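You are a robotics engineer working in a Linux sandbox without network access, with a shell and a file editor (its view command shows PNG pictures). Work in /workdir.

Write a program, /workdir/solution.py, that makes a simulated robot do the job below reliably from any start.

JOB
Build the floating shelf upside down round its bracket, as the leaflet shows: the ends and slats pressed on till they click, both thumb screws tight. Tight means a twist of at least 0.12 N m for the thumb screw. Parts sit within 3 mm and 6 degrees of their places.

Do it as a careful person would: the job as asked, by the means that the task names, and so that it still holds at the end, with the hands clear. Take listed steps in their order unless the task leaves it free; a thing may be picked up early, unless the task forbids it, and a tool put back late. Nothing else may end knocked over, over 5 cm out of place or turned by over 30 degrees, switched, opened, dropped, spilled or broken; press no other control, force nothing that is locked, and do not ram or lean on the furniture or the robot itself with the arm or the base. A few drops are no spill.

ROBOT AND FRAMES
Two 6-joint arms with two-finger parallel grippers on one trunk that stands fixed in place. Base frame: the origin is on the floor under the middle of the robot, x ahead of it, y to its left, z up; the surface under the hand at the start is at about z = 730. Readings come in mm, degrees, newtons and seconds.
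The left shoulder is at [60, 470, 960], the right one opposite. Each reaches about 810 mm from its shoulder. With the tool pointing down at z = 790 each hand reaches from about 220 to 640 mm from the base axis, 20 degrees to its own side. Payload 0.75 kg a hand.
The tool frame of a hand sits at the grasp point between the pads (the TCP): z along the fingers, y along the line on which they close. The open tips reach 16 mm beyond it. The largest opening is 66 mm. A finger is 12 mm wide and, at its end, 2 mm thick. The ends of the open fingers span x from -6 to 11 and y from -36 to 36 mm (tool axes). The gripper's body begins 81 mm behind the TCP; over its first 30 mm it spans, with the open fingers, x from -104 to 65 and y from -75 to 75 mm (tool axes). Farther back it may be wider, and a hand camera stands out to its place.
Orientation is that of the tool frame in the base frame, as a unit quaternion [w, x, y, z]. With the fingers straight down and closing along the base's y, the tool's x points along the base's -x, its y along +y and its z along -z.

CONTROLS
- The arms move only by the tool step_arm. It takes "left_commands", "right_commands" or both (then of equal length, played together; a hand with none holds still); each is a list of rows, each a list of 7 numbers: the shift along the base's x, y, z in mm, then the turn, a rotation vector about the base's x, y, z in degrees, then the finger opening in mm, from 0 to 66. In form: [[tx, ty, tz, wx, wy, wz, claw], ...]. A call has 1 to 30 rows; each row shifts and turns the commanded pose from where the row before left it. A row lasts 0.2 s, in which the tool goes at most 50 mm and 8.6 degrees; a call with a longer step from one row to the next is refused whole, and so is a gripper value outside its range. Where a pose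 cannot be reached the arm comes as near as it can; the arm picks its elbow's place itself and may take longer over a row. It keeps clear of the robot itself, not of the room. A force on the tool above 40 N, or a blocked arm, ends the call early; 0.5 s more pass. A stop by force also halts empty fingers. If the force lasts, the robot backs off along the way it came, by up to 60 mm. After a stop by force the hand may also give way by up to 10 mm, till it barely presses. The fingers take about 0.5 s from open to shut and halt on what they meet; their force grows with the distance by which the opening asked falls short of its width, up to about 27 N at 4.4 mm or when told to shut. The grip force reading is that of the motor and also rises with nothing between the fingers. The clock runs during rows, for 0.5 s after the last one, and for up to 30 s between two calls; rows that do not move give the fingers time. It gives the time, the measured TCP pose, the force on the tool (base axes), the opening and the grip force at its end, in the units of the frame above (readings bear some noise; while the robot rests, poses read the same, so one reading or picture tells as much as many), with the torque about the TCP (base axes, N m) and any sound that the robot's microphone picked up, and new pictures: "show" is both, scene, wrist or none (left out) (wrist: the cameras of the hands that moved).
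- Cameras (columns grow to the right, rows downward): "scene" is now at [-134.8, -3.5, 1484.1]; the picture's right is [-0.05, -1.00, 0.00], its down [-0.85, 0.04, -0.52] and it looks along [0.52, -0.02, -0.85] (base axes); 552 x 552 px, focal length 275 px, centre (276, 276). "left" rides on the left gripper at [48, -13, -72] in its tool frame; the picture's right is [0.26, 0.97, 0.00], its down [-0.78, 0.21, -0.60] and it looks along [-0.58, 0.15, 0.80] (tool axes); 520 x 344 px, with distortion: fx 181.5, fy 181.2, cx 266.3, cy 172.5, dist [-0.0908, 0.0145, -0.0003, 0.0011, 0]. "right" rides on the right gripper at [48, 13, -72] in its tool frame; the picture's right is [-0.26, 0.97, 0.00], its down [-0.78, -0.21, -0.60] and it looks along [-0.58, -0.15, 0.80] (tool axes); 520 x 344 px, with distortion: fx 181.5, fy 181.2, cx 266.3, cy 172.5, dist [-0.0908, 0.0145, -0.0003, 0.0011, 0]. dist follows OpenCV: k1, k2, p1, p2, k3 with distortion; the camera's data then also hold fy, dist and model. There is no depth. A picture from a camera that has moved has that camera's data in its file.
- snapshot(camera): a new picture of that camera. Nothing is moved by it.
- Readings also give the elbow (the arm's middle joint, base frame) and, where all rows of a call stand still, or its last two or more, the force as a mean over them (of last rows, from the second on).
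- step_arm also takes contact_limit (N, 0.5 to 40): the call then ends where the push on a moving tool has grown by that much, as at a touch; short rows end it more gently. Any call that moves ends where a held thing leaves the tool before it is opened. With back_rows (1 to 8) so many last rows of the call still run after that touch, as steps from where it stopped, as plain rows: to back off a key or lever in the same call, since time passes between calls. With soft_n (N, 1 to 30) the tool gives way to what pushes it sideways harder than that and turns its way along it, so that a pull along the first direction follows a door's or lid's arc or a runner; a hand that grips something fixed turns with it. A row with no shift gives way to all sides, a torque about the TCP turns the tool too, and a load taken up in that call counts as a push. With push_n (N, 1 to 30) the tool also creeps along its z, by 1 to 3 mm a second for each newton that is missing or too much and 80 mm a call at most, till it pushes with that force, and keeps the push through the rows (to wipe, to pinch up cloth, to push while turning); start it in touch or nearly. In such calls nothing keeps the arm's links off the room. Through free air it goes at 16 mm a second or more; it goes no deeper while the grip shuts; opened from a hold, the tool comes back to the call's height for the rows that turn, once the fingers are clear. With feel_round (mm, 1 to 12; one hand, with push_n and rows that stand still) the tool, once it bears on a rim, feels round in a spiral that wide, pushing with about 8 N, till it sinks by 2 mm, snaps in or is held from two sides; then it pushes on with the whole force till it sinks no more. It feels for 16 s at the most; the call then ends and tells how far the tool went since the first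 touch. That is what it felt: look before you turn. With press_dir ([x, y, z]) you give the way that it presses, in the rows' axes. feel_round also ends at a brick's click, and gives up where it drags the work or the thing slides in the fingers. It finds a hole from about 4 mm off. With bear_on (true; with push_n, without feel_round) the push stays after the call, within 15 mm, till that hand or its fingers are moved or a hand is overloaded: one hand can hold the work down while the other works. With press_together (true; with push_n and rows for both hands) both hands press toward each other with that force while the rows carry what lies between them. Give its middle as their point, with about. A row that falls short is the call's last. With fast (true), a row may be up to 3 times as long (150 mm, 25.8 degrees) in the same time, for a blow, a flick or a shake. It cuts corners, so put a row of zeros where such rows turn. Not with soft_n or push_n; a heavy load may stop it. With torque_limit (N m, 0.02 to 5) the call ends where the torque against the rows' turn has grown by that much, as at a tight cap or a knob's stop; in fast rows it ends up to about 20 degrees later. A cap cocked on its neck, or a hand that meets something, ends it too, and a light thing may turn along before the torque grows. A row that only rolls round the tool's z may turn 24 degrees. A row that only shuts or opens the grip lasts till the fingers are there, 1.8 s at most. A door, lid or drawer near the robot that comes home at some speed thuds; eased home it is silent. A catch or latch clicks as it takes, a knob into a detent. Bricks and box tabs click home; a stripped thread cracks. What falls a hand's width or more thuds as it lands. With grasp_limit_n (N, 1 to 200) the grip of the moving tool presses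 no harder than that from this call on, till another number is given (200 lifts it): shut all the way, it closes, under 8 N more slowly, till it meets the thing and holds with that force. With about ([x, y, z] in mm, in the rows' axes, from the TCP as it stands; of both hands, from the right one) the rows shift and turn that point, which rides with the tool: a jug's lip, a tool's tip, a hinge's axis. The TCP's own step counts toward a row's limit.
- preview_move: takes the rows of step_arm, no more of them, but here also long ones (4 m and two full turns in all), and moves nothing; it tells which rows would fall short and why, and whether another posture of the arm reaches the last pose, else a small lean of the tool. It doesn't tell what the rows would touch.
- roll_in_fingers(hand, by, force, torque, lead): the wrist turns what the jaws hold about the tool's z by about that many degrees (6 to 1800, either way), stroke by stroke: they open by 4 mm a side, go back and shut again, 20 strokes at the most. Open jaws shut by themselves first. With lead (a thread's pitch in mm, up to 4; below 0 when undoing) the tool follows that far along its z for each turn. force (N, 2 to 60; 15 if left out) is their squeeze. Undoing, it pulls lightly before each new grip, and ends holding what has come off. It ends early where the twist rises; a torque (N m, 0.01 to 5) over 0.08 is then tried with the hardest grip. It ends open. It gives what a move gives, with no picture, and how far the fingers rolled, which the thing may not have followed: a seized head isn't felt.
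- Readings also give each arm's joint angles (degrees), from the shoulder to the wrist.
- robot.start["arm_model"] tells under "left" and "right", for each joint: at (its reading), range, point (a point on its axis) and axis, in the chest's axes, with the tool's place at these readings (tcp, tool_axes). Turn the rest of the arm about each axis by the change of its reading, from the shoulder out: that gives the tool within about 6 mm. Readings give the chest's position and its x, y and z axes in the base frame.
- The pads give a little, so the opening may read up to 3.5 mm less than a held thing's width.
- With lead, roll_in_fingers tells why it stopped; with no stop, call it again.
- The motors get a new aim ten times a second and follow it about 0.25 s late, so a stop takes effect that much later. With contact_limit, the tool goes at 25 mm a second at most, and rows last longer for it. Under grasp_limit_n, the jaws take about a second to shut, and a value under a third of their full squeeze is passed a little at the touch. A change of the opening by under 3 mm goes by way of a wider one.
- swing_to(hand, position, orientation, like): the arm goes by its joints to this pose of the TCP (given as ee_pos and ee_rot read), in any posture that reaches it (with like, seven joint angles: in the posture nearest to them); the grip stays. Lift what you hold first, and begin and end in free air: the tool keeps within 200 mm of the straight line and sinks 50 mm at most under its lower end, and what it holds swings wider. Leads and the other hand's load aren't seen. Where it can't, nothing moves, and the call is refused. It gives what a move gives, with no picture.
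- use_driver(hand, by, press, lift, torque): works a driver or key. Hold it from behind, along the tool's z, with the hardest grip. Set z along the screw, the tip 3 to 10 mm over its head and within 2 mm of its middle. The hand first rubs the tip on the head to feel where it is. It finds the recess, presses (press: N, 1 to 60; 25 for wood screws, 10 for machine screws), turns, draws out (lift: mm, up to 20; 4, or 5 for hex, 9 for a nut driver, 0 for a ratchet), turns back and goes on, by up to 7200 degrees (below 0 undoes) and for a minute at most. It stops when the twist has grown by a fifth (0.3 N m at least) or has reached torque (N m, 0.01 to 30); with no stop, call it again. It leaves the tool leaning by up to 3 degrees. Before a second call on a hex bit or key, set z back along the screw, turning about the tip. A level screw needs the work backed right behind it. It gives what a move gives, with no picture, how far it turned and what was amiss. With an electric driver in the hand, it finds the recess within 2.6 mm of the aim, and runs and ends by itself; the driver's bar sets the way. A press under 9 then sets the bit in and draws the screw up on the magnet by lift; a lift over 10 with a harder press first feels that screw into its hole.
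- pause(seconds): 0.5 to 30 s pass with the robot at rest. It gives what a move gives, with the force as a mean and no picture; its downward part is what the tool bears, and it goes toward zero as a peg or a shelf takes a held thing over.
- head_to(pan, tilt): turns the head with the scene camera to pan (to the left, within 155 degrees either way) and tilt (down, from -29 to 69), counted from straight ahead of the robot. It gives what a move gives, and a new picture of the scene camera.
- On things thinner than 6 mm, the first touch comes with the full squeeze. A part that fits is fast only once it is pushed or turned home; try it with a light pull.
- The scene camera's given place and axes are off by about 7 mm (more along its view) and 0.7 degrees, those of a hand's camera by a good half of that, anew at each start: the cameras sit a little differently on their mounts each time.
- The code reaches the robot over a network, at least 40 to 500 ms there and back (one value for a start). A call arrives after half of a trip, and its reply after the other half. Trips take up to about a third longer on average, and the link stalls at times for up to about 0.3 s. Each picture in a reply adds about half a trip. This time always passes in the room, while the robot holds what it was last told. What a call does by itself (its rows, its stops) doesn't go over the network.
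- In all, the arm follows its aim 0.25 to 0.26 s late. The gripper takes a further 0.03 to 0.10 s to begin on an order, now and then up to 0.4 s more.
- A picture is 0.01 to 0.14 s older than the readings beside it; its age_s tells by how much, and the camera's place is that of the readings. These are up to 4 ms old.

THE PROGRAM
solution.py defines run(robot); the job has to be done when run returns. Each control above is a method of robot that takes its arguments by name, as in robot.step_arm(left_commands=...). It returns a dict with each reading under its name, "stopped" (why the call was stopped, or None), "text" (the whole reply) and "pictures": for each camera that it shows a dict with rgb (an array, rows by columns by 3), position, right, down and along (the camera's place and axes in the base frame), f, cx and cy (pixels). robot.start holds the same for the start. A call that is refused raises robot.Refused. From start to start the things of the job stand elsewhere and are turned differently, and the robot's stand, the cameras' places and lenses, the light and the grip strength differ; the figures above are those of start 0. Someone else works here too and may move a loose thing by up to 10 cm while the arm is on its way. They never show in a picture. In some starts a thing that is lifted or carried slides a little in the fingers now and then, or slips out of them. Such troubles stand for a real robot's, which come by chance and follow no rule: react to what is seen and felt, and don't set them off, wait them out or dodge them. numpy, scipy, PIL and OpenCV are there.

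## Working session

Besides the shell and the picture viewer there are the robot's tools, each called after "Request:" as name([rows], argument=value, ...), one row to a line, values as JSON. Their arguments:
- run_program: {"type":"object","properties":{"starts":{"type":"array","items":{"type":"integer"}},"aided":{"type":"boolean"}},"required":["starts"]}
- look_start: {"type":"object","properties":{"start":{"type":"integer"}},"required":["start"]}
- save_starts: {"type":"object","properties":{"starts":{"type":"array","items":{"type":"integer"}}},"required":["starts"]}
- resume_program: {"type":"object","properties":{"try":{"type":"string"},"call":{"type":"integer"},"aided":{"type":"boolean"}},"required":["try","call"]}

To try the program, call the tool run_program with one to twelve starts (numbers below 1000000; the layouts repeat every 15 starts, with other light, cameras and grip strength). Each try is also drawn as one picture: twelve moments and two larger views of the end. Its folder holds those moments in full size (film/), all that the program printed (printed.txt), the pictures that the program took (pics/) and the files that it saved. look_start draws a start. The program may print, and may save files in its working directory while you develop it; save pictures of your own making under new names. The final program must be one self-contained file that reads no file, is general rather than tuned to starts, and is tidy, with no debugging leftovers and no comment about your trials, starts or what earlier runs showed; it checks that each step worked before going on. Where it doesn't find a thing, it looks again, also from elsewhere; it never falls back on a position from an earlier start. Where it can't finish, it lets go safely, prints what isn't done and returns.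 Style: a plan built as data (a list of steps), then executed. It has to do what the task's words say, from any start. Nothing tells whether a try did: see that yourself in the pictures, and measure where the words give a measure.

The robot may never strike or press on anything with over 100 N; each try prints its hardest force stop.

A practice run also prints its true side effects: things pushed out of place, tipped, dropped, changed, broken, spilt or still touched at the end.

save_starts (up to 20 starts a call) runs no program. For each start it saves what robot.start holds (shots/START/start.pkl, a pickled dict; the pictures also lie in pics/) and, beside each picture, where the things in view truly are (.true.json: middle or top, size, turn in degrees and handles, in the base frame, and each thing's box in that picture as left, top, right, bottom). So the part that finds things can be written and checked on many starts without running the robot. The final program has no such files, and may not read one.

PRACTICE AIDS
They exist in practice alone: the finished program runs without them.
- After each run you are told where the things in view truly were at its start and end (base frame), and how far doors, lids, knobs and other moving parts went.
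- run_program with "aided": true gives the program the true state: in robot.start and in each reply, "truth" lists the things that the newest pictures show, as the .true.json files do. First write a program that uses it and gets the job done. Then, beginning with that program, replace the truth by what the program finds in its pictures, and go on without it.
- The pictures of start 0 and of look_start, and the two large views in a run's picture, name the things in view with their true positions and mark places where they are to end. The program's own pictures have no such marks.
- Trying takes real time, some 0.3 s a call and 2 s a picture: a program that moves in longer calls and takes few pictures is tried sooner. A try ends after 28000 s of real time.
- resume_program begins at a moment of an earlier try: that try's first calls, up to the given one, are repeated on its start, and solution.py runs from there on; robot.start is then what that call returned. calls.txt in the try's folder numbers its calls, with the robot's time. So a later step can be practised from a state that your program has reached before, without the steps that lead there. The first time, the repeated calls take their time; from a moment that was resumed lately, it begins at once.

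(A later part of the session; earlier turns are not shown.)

View /workdir/pics/a.png

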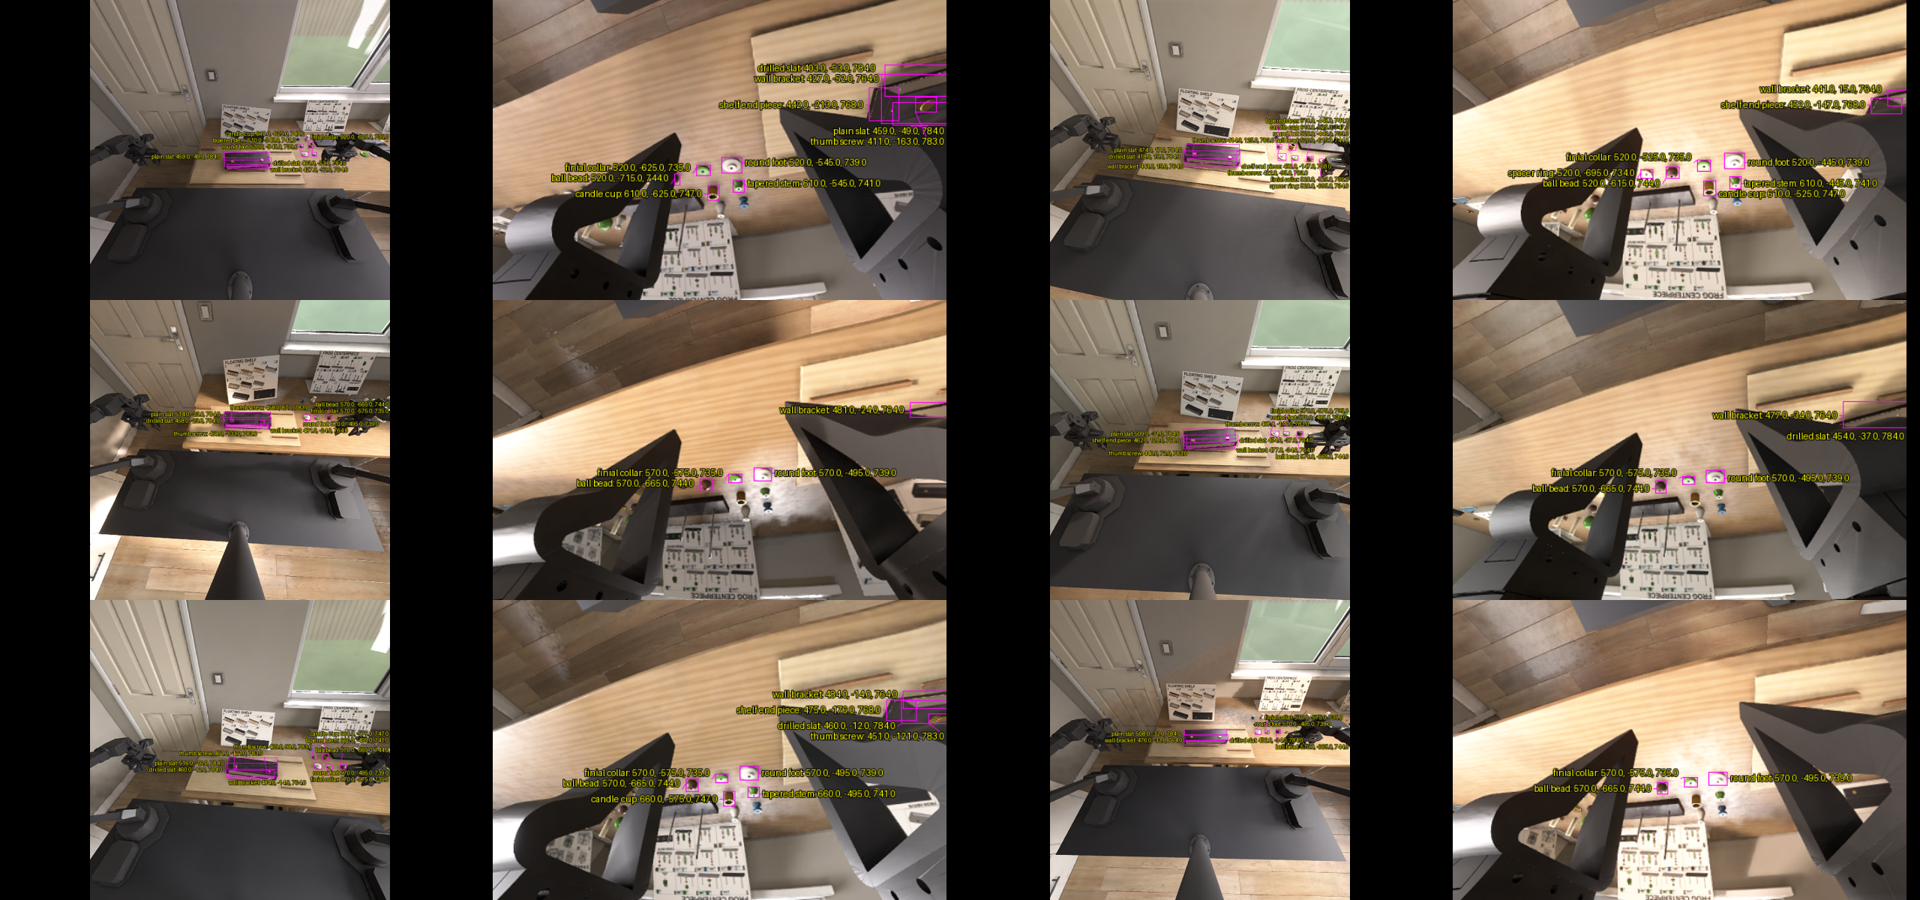

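```bash
cd /workdir; cat src/k_seating.py
```

```text
# ---------------------------------------------------------------- seating parts on the panel

MOUTH, TIPS = -50.4, np.array([(50, y, 16) for y in ARMS])


class Seating:
    """Moves a held part near its seat on the panel, or on another base.

    Offsets are in the seat's axes, with x and y counted away from the arm's shoulder. Dips are the
    angles by which the far end and the far side of the part hang low.
    """

    def __init__(self, bench, arm, seat, base=None):
        self.bench, self.arm, self.part, self.seat, self.clicks = bench, arm, arm.held, seat, bench.clicks
        self.base = base or bench.panel
        way = outward(arm, self.place) @ self.place[:3, :3]
        self.signs, self.out = np.where(way < -1e-3, -1, 1), abs(way)
        self.signs[2] = 1
        self.side = np.cross(Z, self.out)

    @property
    def place(self):
        return self.base.pose @ self.seat

    @property
    def offset(self):
        return gap(self.place, self.part.pose)[:3] * self.signs

    @property
    def clicked(self):
        return self.bench.clicks > self.clicks

    def tool(self, offset, dips=(0, 0)):
        angles = -self.signs[1] * dips[1], self.signs[0] * dips[0], 0
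        return tool_for(self.arm, self.place @ twist(np.r_[self.signs * offset, angles]))

    def check(self, size=1.3):
        if self.base is self.bench.panel:
            return self.bench.check(self.arm, self.base, size)
        return self.bench.look(self.arm, {self.base: self.base.level_spread(2, 0.7)})

    def arrive(self, tool, doubt=1.3):
        travel(self.bench, self.arm, tool, 10)
        check_grip(self.part, self.check(doubt))

    def hover(self, offset, dips=(0, 0), above=32, doubt=1.3):
        """Comes down to an offset, with looks on the way. The doubt is that about the base's place."""
        slope = Z - 0.2 * self.out
        self.arrive(self.tool(offset + above * slope, dips), doubt)
        for height in (16, 7):
            self.arm.glide(self.tool(offset + height * slope, dips), 4)
            self.check(doubt)
        self.arm.glide(self.tool(offset, dips), 4)
        say('hover', offset, self.offset)

    def bear(self, spots, force, dips=(0, 0)):
        """Passes over some spots while bearing down. Tells how far the part sank."""
        height = self.offset[2]
        self.arm.through([self.tool(np.r_[spot[:2], height], dips) for spot in spots],
                         push=load(self.arm, -force * Z, self.part.pose[:3, 3]))
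        say(' bear', spots[-1][:2], force, (gap(self.place, self.part.pose) * np.r_[self.signs, 1, 1, 1]).round(1), tru(self.arm, self.part.name[:4]))
        return height - self.offset[2]

    def sweep(self, rim, dips, way, dither, back=2.2):
        """Creeps along a way with a low corner bearing on the rim, and levels the part as it sinks in."""
        along, share, sunk = -back, 1.0, self.bear([-back * way] * 3, 3, dips)
        for _ in range(20):
            inside = self.offset[2] < rim - 2.2
            share = max(0.0, share - 0.34 * inside)
            step = 0.8 * (sunk < 1 or share > 0)
            spots = [(along + step * k / 6) * way + np.sin(k * np.pi / 3) * dither for k in range(1, 7)]
            along, sunk = along + step, self.bear(spots, 3 + 1.5 * inside, np.multiply(dips, share))
            if self.clicked or along > 5 or (share == 0 and sunk < 1 and self.offset[2] < 2.5):
                break

    def leave(self, force=1.0, dips=(0, 0)):
        """Eases the load and lets go. Gives how far the part's corners are then from their places."""
        if force:
            self.bear([self.offset] * 2, force, dips)
        let_go(self.bench, self.arm, self.base)
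        self.part.fast = self.clicked
        return self.inspect()

    def inspect(self, spread=None):
        """Looks for the part in its seat, and gives how far its corners are from their places."""
        part = self.part
        left = part.link.value
        part.put(self.place, self.base)
        self.check()
        view = self.bench.look(self.arm, {part: spread or (0.8, 0.4, 2, 0.3, 100 / part.shape.high[0], 0.3)})
        if part.shape in SLATS and not part.fast:
            self.bench.refit([view], part, part.level_spread(4, 1.2, 2, 1.2))
        misses = carry(part.link.value, part.shape.corners) - carry(self.seat, part.shape.corners)
        say('FINAL', part.name, gap(self.seat, part.link.value), 'high', misses[:, 2].max(), agreement([view], part))
        if agreement([view], part)[0] < 0.48 and not part.fast:
            part.link.value = left
            part.lose()
            raise Trouble(f"the {part.name} is not seen in its place")
        return misses


def lowest(part, dips):
    """How far a part's low corner hangs under the middle of its foot."""
    return np.radians(dips) @ part.shape.high[:2]


def seat_for(bench, part, seat):
    """The pose in a seat that is nearest to a part's own. A screw keeps its depth."""
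    seat = min(alike(part.shape, bench.panel.pose @ seat), key=lambda each: norm(gap(each, part.pose)[3:]))
    return seat @ shift(z=gap(seat, part.pose)[2].clip(-22, -10) * (part.shape is SCREW))


def easiest(bench, tools):
    """The arm that takes one of some poses on the panel most easily, and that pose."""
    costs = np.array([strain(arm, bench.panel.pose @ tools) + 30 * (1 + tools[:, 2, 2]) for arm in bench.arms])
    side, index = np.unravel_index(costs.argmin(), costs.shape)
    return bench.arms[side], tools[index]


def come_over(bench, arm, tool):
    """Brings an empty hand above a pose on the panel, and looks at the panel from there."""
    park(bench, arm.other)
    travel(bench, arm, moved(bench.panel.pose @ tool, 40 * Z), 8)
    bench.check(arm, bench.panel)


def draw_off(bench, arm):
    arm.glide(moved(arm.pose, 45 * Z), 6)
    arm.grip(FULL_OPENING)
    bench.check(arm, bench.panel)


def push_flush(bench, y):
    """Pushes one side of the bracket's plate flush with the panel's edge, with shut fingers from outside."""
    tools = np.array([turn(Y, -lean) @ turn(Z, way) @ DOWN for way in range(0, 360, 15) for lean in (28, 36)])
    tips = hand_points(0)[hand_points(0)[:, 2] > 16]
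    for tool in tools:
        tool[:3, 3] = (PANEL.low[0], y, 26) - max(carry(tool, tips), key=lambda tip: tip[0])
    arm, tool = easiest(bench, tools)
    come_over(bench, arm, shift(-18) @ tool)
    arm.grip(0)
    arm.glide(bench.panel.pose @ shift(-14) @ tool, 5)
    bench.check(arm, bench.panel, 0.4)
    for x in (-8, 1.5, -18):
        arm.glide(bench.panel.pose @ shift(x) @ tool, 1.5, rest=1)
        say('flush', x, gap(bench.panel.pose @ tool, arm.pose), tru(arm, 'bracket', 'panel'))
    draw_off(bench, arm)


def press(bench, part, spot, rub):
    """Presses on a spot of a part with shut fingers, and tells whether a click was heard.

    With rub, the spot is first slid to its place and round it that far, for a hole to find its dowel.
    """
    panel, clicks = bench.panel, bench.clicks
    point = carry(inverse(panel.pose) @ seat_for(bench, part, part.seat), spot)
    tools = np.array([shift(*point) @ turn(Z, way) @ turn(Y, lean) @ DOWN @ FINGER_TIPS
                      for way in range(0, 360, 15) for lean in (0, 10, -10, 20, -20)])
    (arm, tool), strokes = easiest(bench, tools), [(np.zeros((3, 3)), force) for force in (5, 9, 14, 20)]
    if rub:
        locate(bench, part, (6, 1.5, 3, 2))
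    come_over(bench, arm, tool)
    if rub:
        bench.refit([bench.look(arm, {part: part.level_spread(3, 0.8, 2, 0.6)})], part, (8, 2, 2, 0.6, 0.6, 0.8))
        aside = (carry(part.pose, spot) - carry(panel.pose, point)) * (1, 1, 0)
        strokes[:0] = [(spots, 4) for spots in ([aside] * 3, np.linspace(aside, -0.2 * aside, 6),
                                                ring(0, 0, 0, rub / 2, 8), ring(0, 0, 0, rub, 10))]
        say('rub', spot, aside, gap(seat_for(bench, part, part.seat), part.pose), tru(arm, 'slat', 'panel'))
    tool = panel.pose @ tool
    arm.grip(0)
    arm.glide(moved(tool, strokes[0][0][0] + (8 if rub else 4) * Z), 4)
    for spots, force in strokes:
        if bench.clicks == clicks:
            arm.through([moved(tool, each + Z * (arm.pose - tool)[2, 3]) for each in spots],
                        push=load(arm, -force * Z, carry(panel.pose, point)))
            say('press', force, (arm.pose - tool)[:3, 3], tru(arm, 'slat', 'panel'))
    arm.through([arm.pose] * 2)
    draw_off(bench, arm)
    return bench.clicks > clicks


def seat_rib(job):
    rim = 5 + lowest(job.part, (3, 3))
    job.hover((rim + 3) * Z - 2.8 * job.out, (3, 3))
    job.sweep(rim, (3, 3), job.out, 2.5 * job.side)
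    job.bear([job.offset + 1.0 * X] * 3, 5)
    job.part.misfit = job.leave()[:, 2].max() > 3
    if job.part.misfit:
        raise Trouble("the rib rides on the rim of its groove")


def seat_spar(job):
    """Pecks till the spar's notches take the ribs, then slides it along them into theirs.

    It is never slid lengthwise while it bears on the ribs, for that would roll them over.
    """
    job.hover(np.array([0, -5, 35.0]))
    for tried, x in enumerate(np.resize([0, 0.7, -0.7, 0, 1.4, -1.4, 0.4, 2.1, -2.1], 27)):
        if tried:
            job.arm.glide(job.tool((x, -5, 42)), 4)
            if tried % 3 == 0:
                job.check()
            job.arm.glide(job.tool((x, -5, 35)), 3)
        stalls = 0
        while stalls < 2 and job.offset[2] > 25:
            stalls += job.bear([(x, -5)] * 2, 2.5 + stalls) < 1
        if job.offset[2] <= 25:
            break
    else:
        raise Trouble("the spar's notches did not take the ribs")
    for _ in range(8):
        if job.offset[2] < 15.5 or job.bear([(0, -4.5)] * 2, 4, (0, 2)) < 1:
            break
    job.sweep(14, (0, 2), Y, 0.8 * Y, 3.5)
    job.bear([(0, job.offset[1])] * 3, 6)
    if job.offset[2] > 6:
        raise Trouble("the ribs' notches did not take the spar")
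    job.leave()


def seat_end(job):
    rim = 6 + lowest(job.part, (1, 2))
    job.hover((rim + 3) * Z - 2.8 * job.out, (1, 2), 40)
    job.sweep(rim, (1, 2), job.out, 2.5 * job.side)
    job.bear([job.offset] * 3, 8)
    if not job.clicked and job.offset[2] > 4:
        raise Trouble("the end did not find its dowels")
    job.leave()


class Threading:
    """Moves the held bracket by the tips of its arms. The first is the one that the hand's camera sees."""

    def __init__(self, job):
        self.job, self.arm = job, job.arm
        self.tips = TIPS[np.argsort(TIPS[:, 1] * job.part.grasp.pose[1, 0])]

    @property
    def reach(self):
        """How far each tip is past the mouth of its window."""
        return carry(inverse(self.job.place) @ self.job.part.pose, self.tips)[:, 0] - 50 - MOUTH

    def tool(self, depth, y=0.0, z=0.0, lag=0.0, rise=0.0):
        """Has the first tip so deep in its window, and the second behind and above it.

        Both tips point a little down, so an upper corner leads and is caught by a window that it passes.
        """
        swing = np.degrees([rise, 0, lag]) / (self.tips[1] - self.tips[0])[1] + np.interp(depth, (10, 20), (4, 2.5)) * Y
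        first = self.tips[0] + (MOUTH + depth, y * np.sign(self.tips[0, 1]), z - 0.03 * max(depth, 0))
        return tool_for(self.arm, self.job.place @ pose(rotation_of(swing), first) @ shift(*-self.tips[0]))

    def rub(self, start, end, count):
        """Goes from one set of the tool's measures to another, wagging from side to side."""
        for depth, y, *rest in np.linspace(start, end, count):
            self.arm.through([self.tool(depth, y + side, *rest) for side in (0.7, -0.7, 0)], push=np.zeros(6))

    def goes_in(self, tip, least, tool):
        self.arm.glide(tool, 1.5, push=np.zeros(6))
        self.job.check(2.5)
        say('bracket', tip, self.reach, gap(self.job.place, self.job.part.pose), tru(self.arm, 'bracket', 'panel'))
        return self.reach[tip] > least

    def first_tip(self, y):
        """Rubs the first tip up the spar's face. Tells whether it has found its window."""
        for depth, z in ((-9, 4), (-4, -3)):
            self.arm.glide(self.tool(depth, y - 2, z, 9, 2), 3)
            self.job.check()
        self.rub((1, y - 2, -3, 9, 2), (5, y + 1.2, 2, 9, 2), 9)
        return self.goes_in(0, 4, self.tool(8, y, 0, 9, 2))

    def second_tip(self, y, sweep):
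        """Rubs the second tip up the spar's face, while the first stays in its window."""
        self.arm.glide(self.tool(9, y, 0, 10, -sweep), 2, push=np.zeros(6))
        self.rub((10, y, 0, 6, -sweep), (10, y, 0, 3, sweep - 1), 2 * sweep + 1)
        return self.goes_in(1, 5.5, self.tool(13, y, 0, 3))

    def slides_home(self):
        for x in [x for x in (-25, -17, -9, -3) if x > self.job.offset[0]] + [0] * 4:
            if x or abs(self.reach + MOUTH).max() > 0.9:
                self.arm.glide(self.tool(x - MOUTH), 2)
                self.job.check()
                say('slide', x, gap(self.job.place, self.job.part.pose), tru(self.arm, 'bracket', 'panel'))
            if self.reach.min() + MOUTH < x - 7:
                break
        return self.reach.min() + MOUTH > -3


def seat_bracket(job):
    """Feels for the spar's windows with one tip after the other, and slides the bracket in."""
    arm, bracket = job.arm, Threading(job)
    job.arrive(bracket.tool(-14, 0, 25, 9, 2))
    try:
        if not any(bracket.first_tip(y) and (bracket.second_tip(y, 5) or bracket.second_tip(-y, 7))
                   and bracket.slides_home() for y in (0, 1, -1, 0.5, 2, -2)):
            raise Trouble("the bracket's arms did not go through the windows")
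    except Trouble:
        if holds(arm, job.part.grasp.width):
            arm.glide(bracket.tool(-12), 3)
        raise
    job.leave(0)


def lined_up(bench):
    """Looks the bracket over, and tells whether its holes will lie under the bushes."""
    bracket = bench.bracket
    locate(bench, bracket, (2.5, 0.7))
    return norm(carry(bracket.link.value, BRACKET_HOLES) - carry(bracket.seat, BRACKET_HOLES)).max() < 1.8


def slide_again(bench):
    """Takes the bracket where it lies in the spar's windows, and slides it to its seat."""
    bracket = bench.bracket
    leg = best_leg(Stop(bench, bracket, bracket.pose), Stop(bench, bracket, bench.panel.pose @ bracket.seat))
    if leg.arm is None:
        raise Trouble("no hand reaches the bracket")
    pick(bench, leg.arm, bracket, leg.grasp)
    job = Seating(bench, leg.arm, bracket.seat)
    bracket.seat = bracket.refuge = None
    job.check()
    Threading(job).slides_home()
    job.leave(0)
    bracket.seat = job.seat


def seat_slat(job):
    """Lowers a slat and rubs it round on its dowels. It would hide the shelf, so the first look is from aside."""
    dips = (0, -3.5)
    job.arrive(job.tool((0, -45, 50), dips))
    job.hover(np.array([0, -0.5, 8.0]), dips, 40, 0.4)
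    job.bear([(0, 0)] * 3, 2.5, dips)
    for radius in (1.2, 2.0, 2.8, 3.4, 1.0):
        if not job.clicked:
            job.bear((ring(0, 0, 0, radius, 8) - job.out) * (1, 0.65, 0), 3, dips)
    job.leave(2, dips)


def sink_screw(job, depth):
    """Feels for a hole with the screw's tip, in wider circles till it sinks, lowers it in and lets go."""
    arm, radii, radius = job.arm, iter((0.8, 1.5, 2.2, 2.9, 3.6, 4.3, 5, 3.2, 1.5)), 0
    job.hover(3 * Z, above=40)
    for _ in range(16):
        if job.bear(ring(0, 0, 0, radius, 6 + int(radius)), 1.5) < 0.8:
            radius = next(radii, None)
        if job.offset[2] < -4.5 or radius is None:
            break
    if job.offset[2] <= -2:
        arm.glide(job.tool(-8 * Z), 1.5)
        job.bench.look(arm)
    if job.offset[2] > -4.5:
        raise Trouble("the thumb screw did not find its hole")
    for z in (-13, -depth):
        arm.glide(job.tool(z * Z), 1.5)
    job.bear([(0, 0)] * 2, 1)
    let_go(job.bench, arm, job.base)
    job.seat = job.seat @ shift(z=-depth)
    job.inspect((0.3, 0.3, 3.5, 1, 1, 0))


def seat_screw(job):
    sink_screw(job, THREAD_START + 2)


def stand_screw(bench, arm, hole, place):
    """Stands the held screw in a bush or in the block, turned as in a pose."""
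    seat = hole.place @ turn(Z, heading(inverse(standing_in(hole)) @ place))
    sink_screw(Seating(bench, arm, seat, hole.base), min(hole.depth + 2, BLOCK_DEPTH - 1))


# ---------------------------------------------------------------- tightening

STROKE, KNOB_OPENING = 160.0, 42.0
TIGHT, WRUNG = 0.13, (0.21, 0.19, 0.16)


class Winder:
    """Turns a thumb screw that stands in its bush, stroke by stroke, with the fingers straight down."""

    def __init__(self, bench, screw):
        self.bench, self.screw = bench, screw
        tools = np.array(alike(SCREW, screw.pose @ shift(z=37.5) @ DOWN))
        self.arm = min(bench.arms, key=lambda arm: strain(arm, tools).min())

    @property
    def depth(self):
        return (self.screw.seat - self.screw.link.value)[2, 3]

    def tool(self, roll, aside=0.0):
        joints = self.arm.joints_for(self.screw.pose @ shift(z=37.5) @ DOWN)
        if np.isnan(joints).any():
            raise Trouble("no hand reaches the thumb screw")
        return self.arm.true_pose(np.r_[joints[:5], roll]) @ shift(-aside)

    def approach(self):
        arm = self.arm
        park(self.bench, arm.other)
        travel(self.bench, arm, moved(self.tool(-STROKE), 35 * Z), 8)
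        self.measure(2.5)
        arm.opening = KNOB_OPENING
        arm.glide(moved(self.tool(-STROKE), 8 * Z), 4)

    def measure(self, spread):
        self.bench.check(self.arm, self.bench.panel)
        self.bench.look(self.arm, {self.screw: (0, 0, spread, 0, 0, 0)})
        say('depth', self.depth, tru(self.arm, 'screw', 'panel'))

    def grip(self, aside=0.0, within=1.5):
        """Shuts the fingers on the knob, which may lie aside of the axis, where it fills more of the pads."""
        arm = self.arm
        self.measure(1)
        tool = self.tool(arm.joints[5], aside)
        if arm.miss(tool, 0) > within + 0.5:
            arm.go(tool, within, 3, lever=0, tries=6)
            arm.relax()
        say('grip', gap(tool, arm.pose))
        arm.grip(0)
        if not holds(arm, 22.4):
            raise Trouble("the fingers missed the thumb screw")

    def stroke(self):
        """Turns the screw on, and tells whether the twist has risen to that of a tight screw."""
        arm = self.arm
        self.grip()
        try:
            arm.roll_to(STROKE, 20 if self.depth < THREAD_END - 2 else 8, torque_limit=TIGHT)
            resists = False
        except Trouble:
            resists = "torque" in str(arm.reply["stopped"])
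        say('stroke', resists, arm.joints[5], arm.torque, arm.width)
        arm.grip(KNOB_OPENING)
        arm.roll_to(-STROKE)
        return resists

    def restart(self):
        """Lifts a screw that has dropped past the start of its thread, and lowers it upright."""
        self.grip()
        for depth in (THREAD_START - 5, THREAD_START + 2):
            self.screw.link.value = self.screw.seat @ shift(z=-depth)
            self.arm.glide(self.tool(self.arm.joints[5]), 1.5, rest=1)
        self.arm.grip(KNOB_OPENING)
        self.arm.relax()
        self.measure(3)

    def unwind(self, strokes):
        for _ in range(strokes):
            self.arm.roll_to(STROKE)
            self.grip()
            self.arm.roll_to(-STROKE)
            self.arm.grip(KNOB_OPENING)

    def wring(self):
        """A stop by torque winds back, so the last turn runs on till the pads slip. Gives its twist."""
        arm = self.arm
        self.grip(3.5, 1.0)
        arm.roll_to(arm.aim[5] + 20, 2)
        reached = abs(arm.torque[2]) * holds(arm, 22.4)
        say('finish', reached, arm.torque, arm.width)
        arm.grip(KNOB_OPENING)
        arm.roll_to(-STROKE)
        return reached

    def wind(self):
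        """Turns the screw till it is tight, idles at its full depth or lifts the slat. Tells whether it is tight."""
        idle, clicks = 0, self.bench.clicks
        if self.depth > THREAD_END - 2 and not self.screw.turned:
            self.restart()
        for _ in range(20):
            self.screw.turned = True
            if self.stroke() and self.bench.clicks >= clicks:
                self.measure(1)
                if self.depth > THREAD_END - 2 and any(self.wring() > least for least in WRUNG):
                    return True
            idle = idle + 1 if self.depth > THREAD_END - 1 else 0
            if idle > 5 or self.bench.clicks < clicks:
                break
        return False


def tighten(bench, step):
    """Turns a thumb screw till it is tight. One that misses its hole lifts the slat off, and is turned back.

    A screw that has failed twice for another reason is sought anew, for it may not stand in its bush.
    """
    screw, clicks = bench.part_in(step.seat), bench.clicks
    winder = Winder(bench, screw)
    try:
        winder.approach()
        screw.fast = winder.wind() and bench.clicks >= clicks
        if bench.clicks < clicks:
            bench.drilled.fast = bench.bracket.fast = False
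            winder.unwind(3)
            bench.drilled.fast = bench.clicks >= clicks
        winder.arm.glide(moved(winder.arm.pose, 45 * Z), 6)
        winder.arm.grip(FULL_OPENING)
    finally:
        if not screw.fast and bench.bracket.fast and bench.tries[step.what]:
            screw.lose()
    if not screw.fast:
        screw.turned = False
        raise Trouble("the thumb screw did not get tight")
```

```bash
cd /workdir; cat > dev/pp.py <<'E'
import sys,glob,cv2,numpy as np
# pp.py DIR cols scale index... : raw pictures of a run by their order (negative counts from the end)
d,c,s=sys.argv[1],int(sys.argv[2]),float(sys.argv[3]); ims=[]
for dd in d.split(','):
  fs=sorted(glob.glob(f'/workdir/runs/{dd}/pics/*.png'),key=lambda f:int(f.split('/')[-1].split('_')[0]))
  for n in sys.argv[4:]:
    f=fs[int(n)]; im=cv2.imread(f)
    im=cv2.resize(im,(520,344)) if 'scene' in f else im[::-1,::-1]
    im=np.ascontiguousarray(cv2.resize(im,None,fx=s,fy=s,interpolation=cv2.INTER_CUBIC)); cv2.putText(im,dd[-3:]+' '+n+' '+f.split('/')[-1],(4,14),0,.5,(0,255,255),1); ims.append(im)
ims+=[0*ims[0]]*(-len(ims)%c)
cv2.imwrite('/workdir/pics/a.png',np.vstack([np.hstack(ims[k:k+c]) for k in range(0,len(ims),c)]))
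E
ls runs/051_start605/pics/*.png | sed 's/.*\///' | sort -n | tail -8; python dev/pp.py $(for n in 600 601 602 603 604 605 606 607 608 609 610; do echo -n 051_start$n,; done | sed 's/,$//') 4 0.9 -1
```

```text
875_left.png
876_left.png
887_left.png
888_left.png
900_left.png
901_left.png
902_left.png
903_left.png
```

View /workdir/pics/a.png

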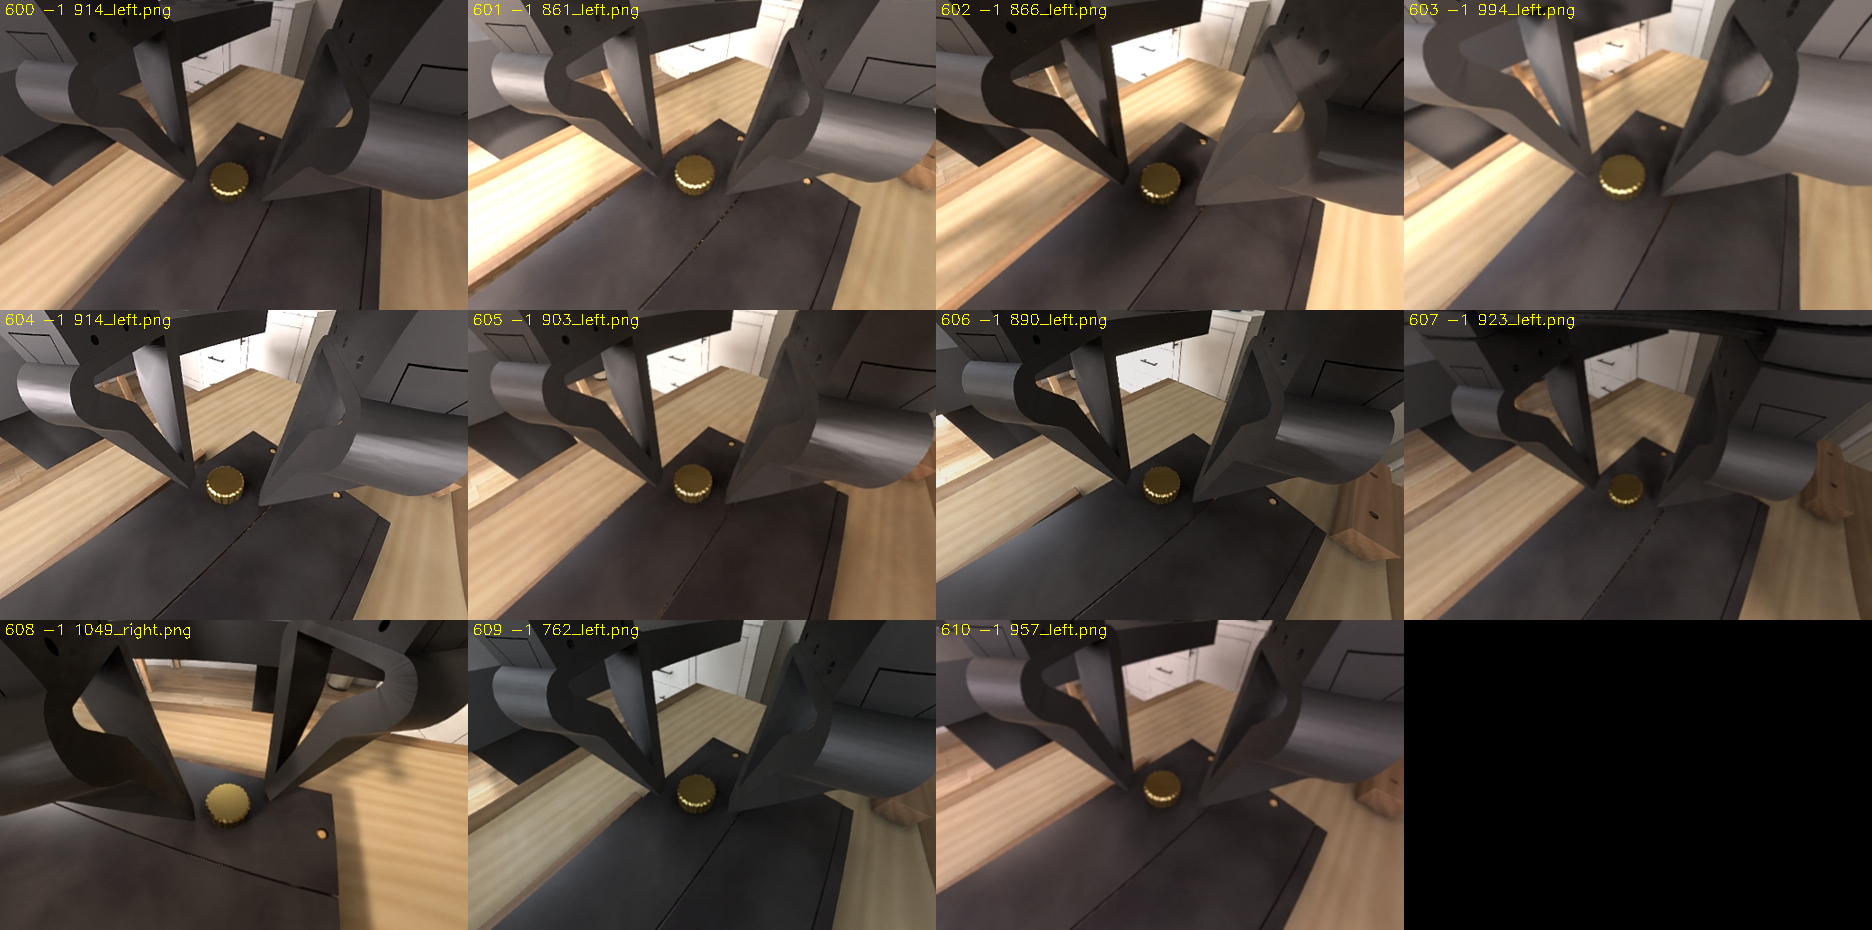

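```bash
cd /workdir; python dev/pp.py 051_start611 4 0.9 $(seq 116 131); cat runs/051_start611/printed.txt; sed -n 340,500p runs/051_start611/calls.txt | cut -c1-140 | head -20
```

```text
Could not slide the bracket through the spar: the bracket's arms did not go through the windows
Could not slide the panel within reach of both hands: the fingers missed the bracket
Could not slide the bracket through the spar: no hand can bring the bracket to its place
Could not slide the bracket through the spar: no hand can bring the bracket to its place
While freeing a hand: the right arm was stopped: it does not reach
Could not slide the bracket through the spar: no hand can bring the bracket to its place
Could not slide the bracket through the spar: no hand can bring the bracket to its place
Could not slide the bracket through the spar: no hand can bring the bracket to its place
Could not slide the bracket through the spar: no hand can bring the bracket to its place
Could not slide the bracket through the spar: the right arm was stopped: it does not reach
Not done: slide the bracket through the spar; line the bracket up; set the plain slat on its dowels; press the plain slat till it clicks; set the drilled slat on its dowels; press the drilled slat till it clicks; push the bracket flush; put the right thumb screw in; tighten the right thumb screw; put the left thumb screw in; tighten the left thumb screw
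340 509.9 s step_arm
341 510.9 s step_arm
342 513.3 s step_arm
343 515.5 s step_arm
344 516.7 s step_arm
345 516.8 s snapshot
346 517.2 s snapshot
347 523.2 s step_arm
348 526.4 s step_arm
349 526.5 s snapshot
350 526.7 s snapshot
351 530.5 s step_arm
352 530.6 s snapshot
353 530.8 s snapshot
354 534.4 s step_arm
355 534.4 s snapshot
356 538.0 s step_arm
357 538.1 s snapshot
358 540.1 s step_arm
359 540.2 s snapshot
```

View /workdir/pics/a.png

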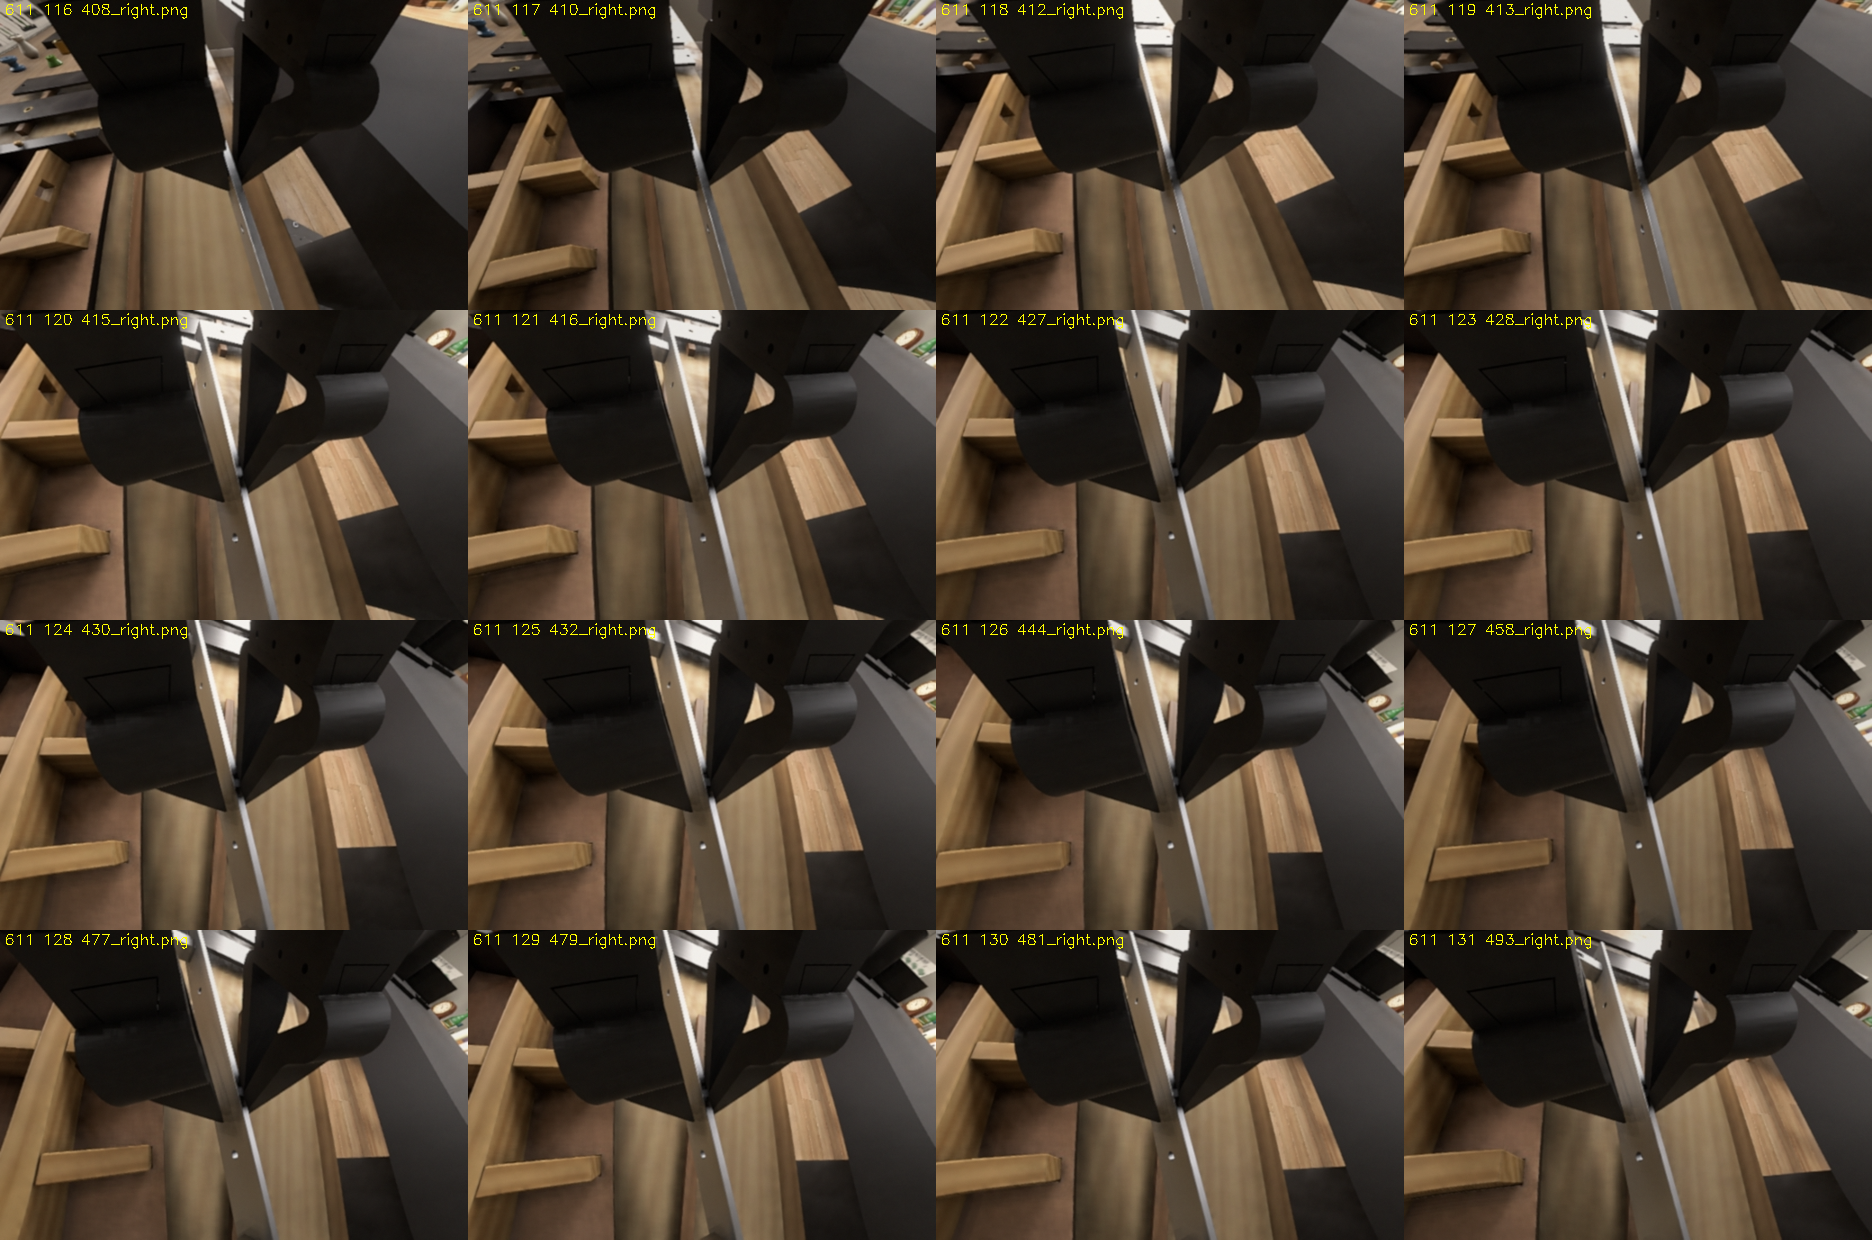

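```bash
cd /workdir; python dev/pp.py 051_start611 2 1.8 119 120 131 139; cat src/c_parts.py
```

```text
# ---------------------------------------------------------------- the parts
# Each part's origin is the middle of its foot, with x along its length and z up. The panel,
# the bracket and the board have y along their length and x away from the robot.

TABLE_Z, BOARD_Z, SHELF_Z = 730.0, 739.0, 783.0
BLOCK_DEPTH, THREAD_START, THREAD_END = 20.0, 14.0, 20.0
GROOVES, DOWELS, ARMS = (-60, 0, 60), (-163, 163), (-110, 110)

RAILS = [(-82, -72, -130, 130, 0, 8.5), (-115, -105, -388, -198, 0, 12), (105, 115, -388, -198, 0, 12)]
STOCK = [(128, 160, 265, 385, 0, 24)] + [(-170, 170, y - 27.5, y + 27.5, 12, 18) for y in (-248, -338)]
BOARD, STOCKED = (Shape([(-175, 175, -400, 400, -9, 0), *RAILS, *stock]) for stock in ([], STOCK))
BLOCK_PLACE, BLOCK_HOLES = shift(144, 325), [(0, y, 24) for y in (-30, 30)]
BLOCK = Shape([(-16, 16, -60, 60, 0, 24)], holes=[(*at, 3.5) for at in BLOCK_HOLES])
PANEL = Shape([(-60, 60, -170, 170, 0, 10), (52, 60, -170, 170, 10, 48)],
              [(-52.4, 44.4, y - 6.35, y + 6.35, 5, 11) for y in GROOVES],
              pins=[(x, y, 3, 10, 16) for x in (-39, 31) for y in DOWELS])
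RIB = Shape([(-48, 48, -6, 6, 0, 37)], [(-6.5, 6.5, -7, 7, 21, 38)])
SPAR = Shape([(-150, 150, -6, 6, 0, 32)], [(x - 6.6, x + 6.6, -7, 7, -1, 17.7) for x in GROOVES]
             + [(x - 8.4, x + 8.4, -7, 7, 8.2, 25) for x in ARMS])
END = Shape([(-55.6, 55.6, -7, 7, 0, 32)], pins=[(x, 0, 3, 32, 36.5) for x in (-28, 28)])
BRACKET_HOLES = [(-22.7, y, 23.5) for y in ARMS]
BRACKET = Shape([(-50, -46, -152, 152, 0, 31)] + [(-46, 50, y - 7.5, y + 7.5, 8.5, 23.5) for y in ARMS],
                holes=[(*at, 4.0) for at in BRACKET_HOLES])
SLAT = Shape([(-170, 170, -27.5, 27.5, 0, 6)], holes=[(x, 0, 6, 3.3) for x in DOWELS])
DRILLED = Shape([(-170, 170, -27.5, 27.5, 0, 6)],
                holes=[(x, 0, 6, 3.3) for x in DOWELS] + [(x, 0, 6, r) for x in ARMS for r in (3, 6.5)])
SLATS = (SLAT, DRILLED)
SCREW = Shape(pins=[(0, 0, 2.5, 0, 20), (0, 0, 11.2, 20, 31)])
KIT = [("panel", PANEL, 1), ("rib", RIB, 3), ("spar", SPAR, 1), ("end", END, 2), ("bracket", BRACKET, 1),
       ("plain slat", SLAT, 1), ("drilled slat", DRILLED, 1), ("thumb screw", SCREW, 2)]

# How each part may rest, and on what heights.
UPRIGHT, FLAT, HEADLONG = np.eye(4), turn(X, 90), turn(X, 180)
RESTS = {
    PANEL: [(UPRIGHT, BOARD_Z)],
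    SCREW: [(UPRIGHT, BOARD_Z)],
    BRACKET: [(UPRIGHT, BOARD_Z), (turn(Y, 4.9), BOARD_Z), (turn(Y, 4.9), TABLE_Z)],
    **{shape: list(itertools.product((UPRIGHT, HEADLONG), (BOARD_Z + 12, BOARD_Z, SHELF_Z))) for shape in SLATS},
    **{shape: [*itertools.product((UPRIGHT, FLAT), (BOARD_Z, TABLE_Z, BOARD_Z + 10)), (FLAT, SHELF_Z - 2)]
       for shape in (SPAR, END, RIB)},
}

# A finger's own axes are the tool's x, the tool's z, and outward from its pad.
FINGER = Shape(
    lines=[((-1.25, 16.35, 0), (-23.57, -45.66, 6.22)), ((-1.25, 16.0, 0.07), (8.3, 16.38, 0)),
           ((8.38, 16.64, 1.87), (17.84, -29.73, 22.06))],
    hulls=[[(-1.2, 16, 0.1), (8.2, 16, 0.1), (-1.2, 16, 1.8), (8.2, 16, 1.8), (-26, -53, 7), (-26, -53, 16),
            (15, -38, 5.5), (20, -42, 26), (-12, -57, 27), (15, -57, 7)],
           np.r_[ring(21, -50, 7, 7.5, 8), ring(21, -50, 26, 7.5, 8)], corners((-16, 19.5, -82, -56, 7, 27))])


def finger_pose(side, opening):
    return pose(np.array([[1, 0, 0], [0, 0, side], [0, 1, 0]]), (0, side * opening / 2, 0))
```

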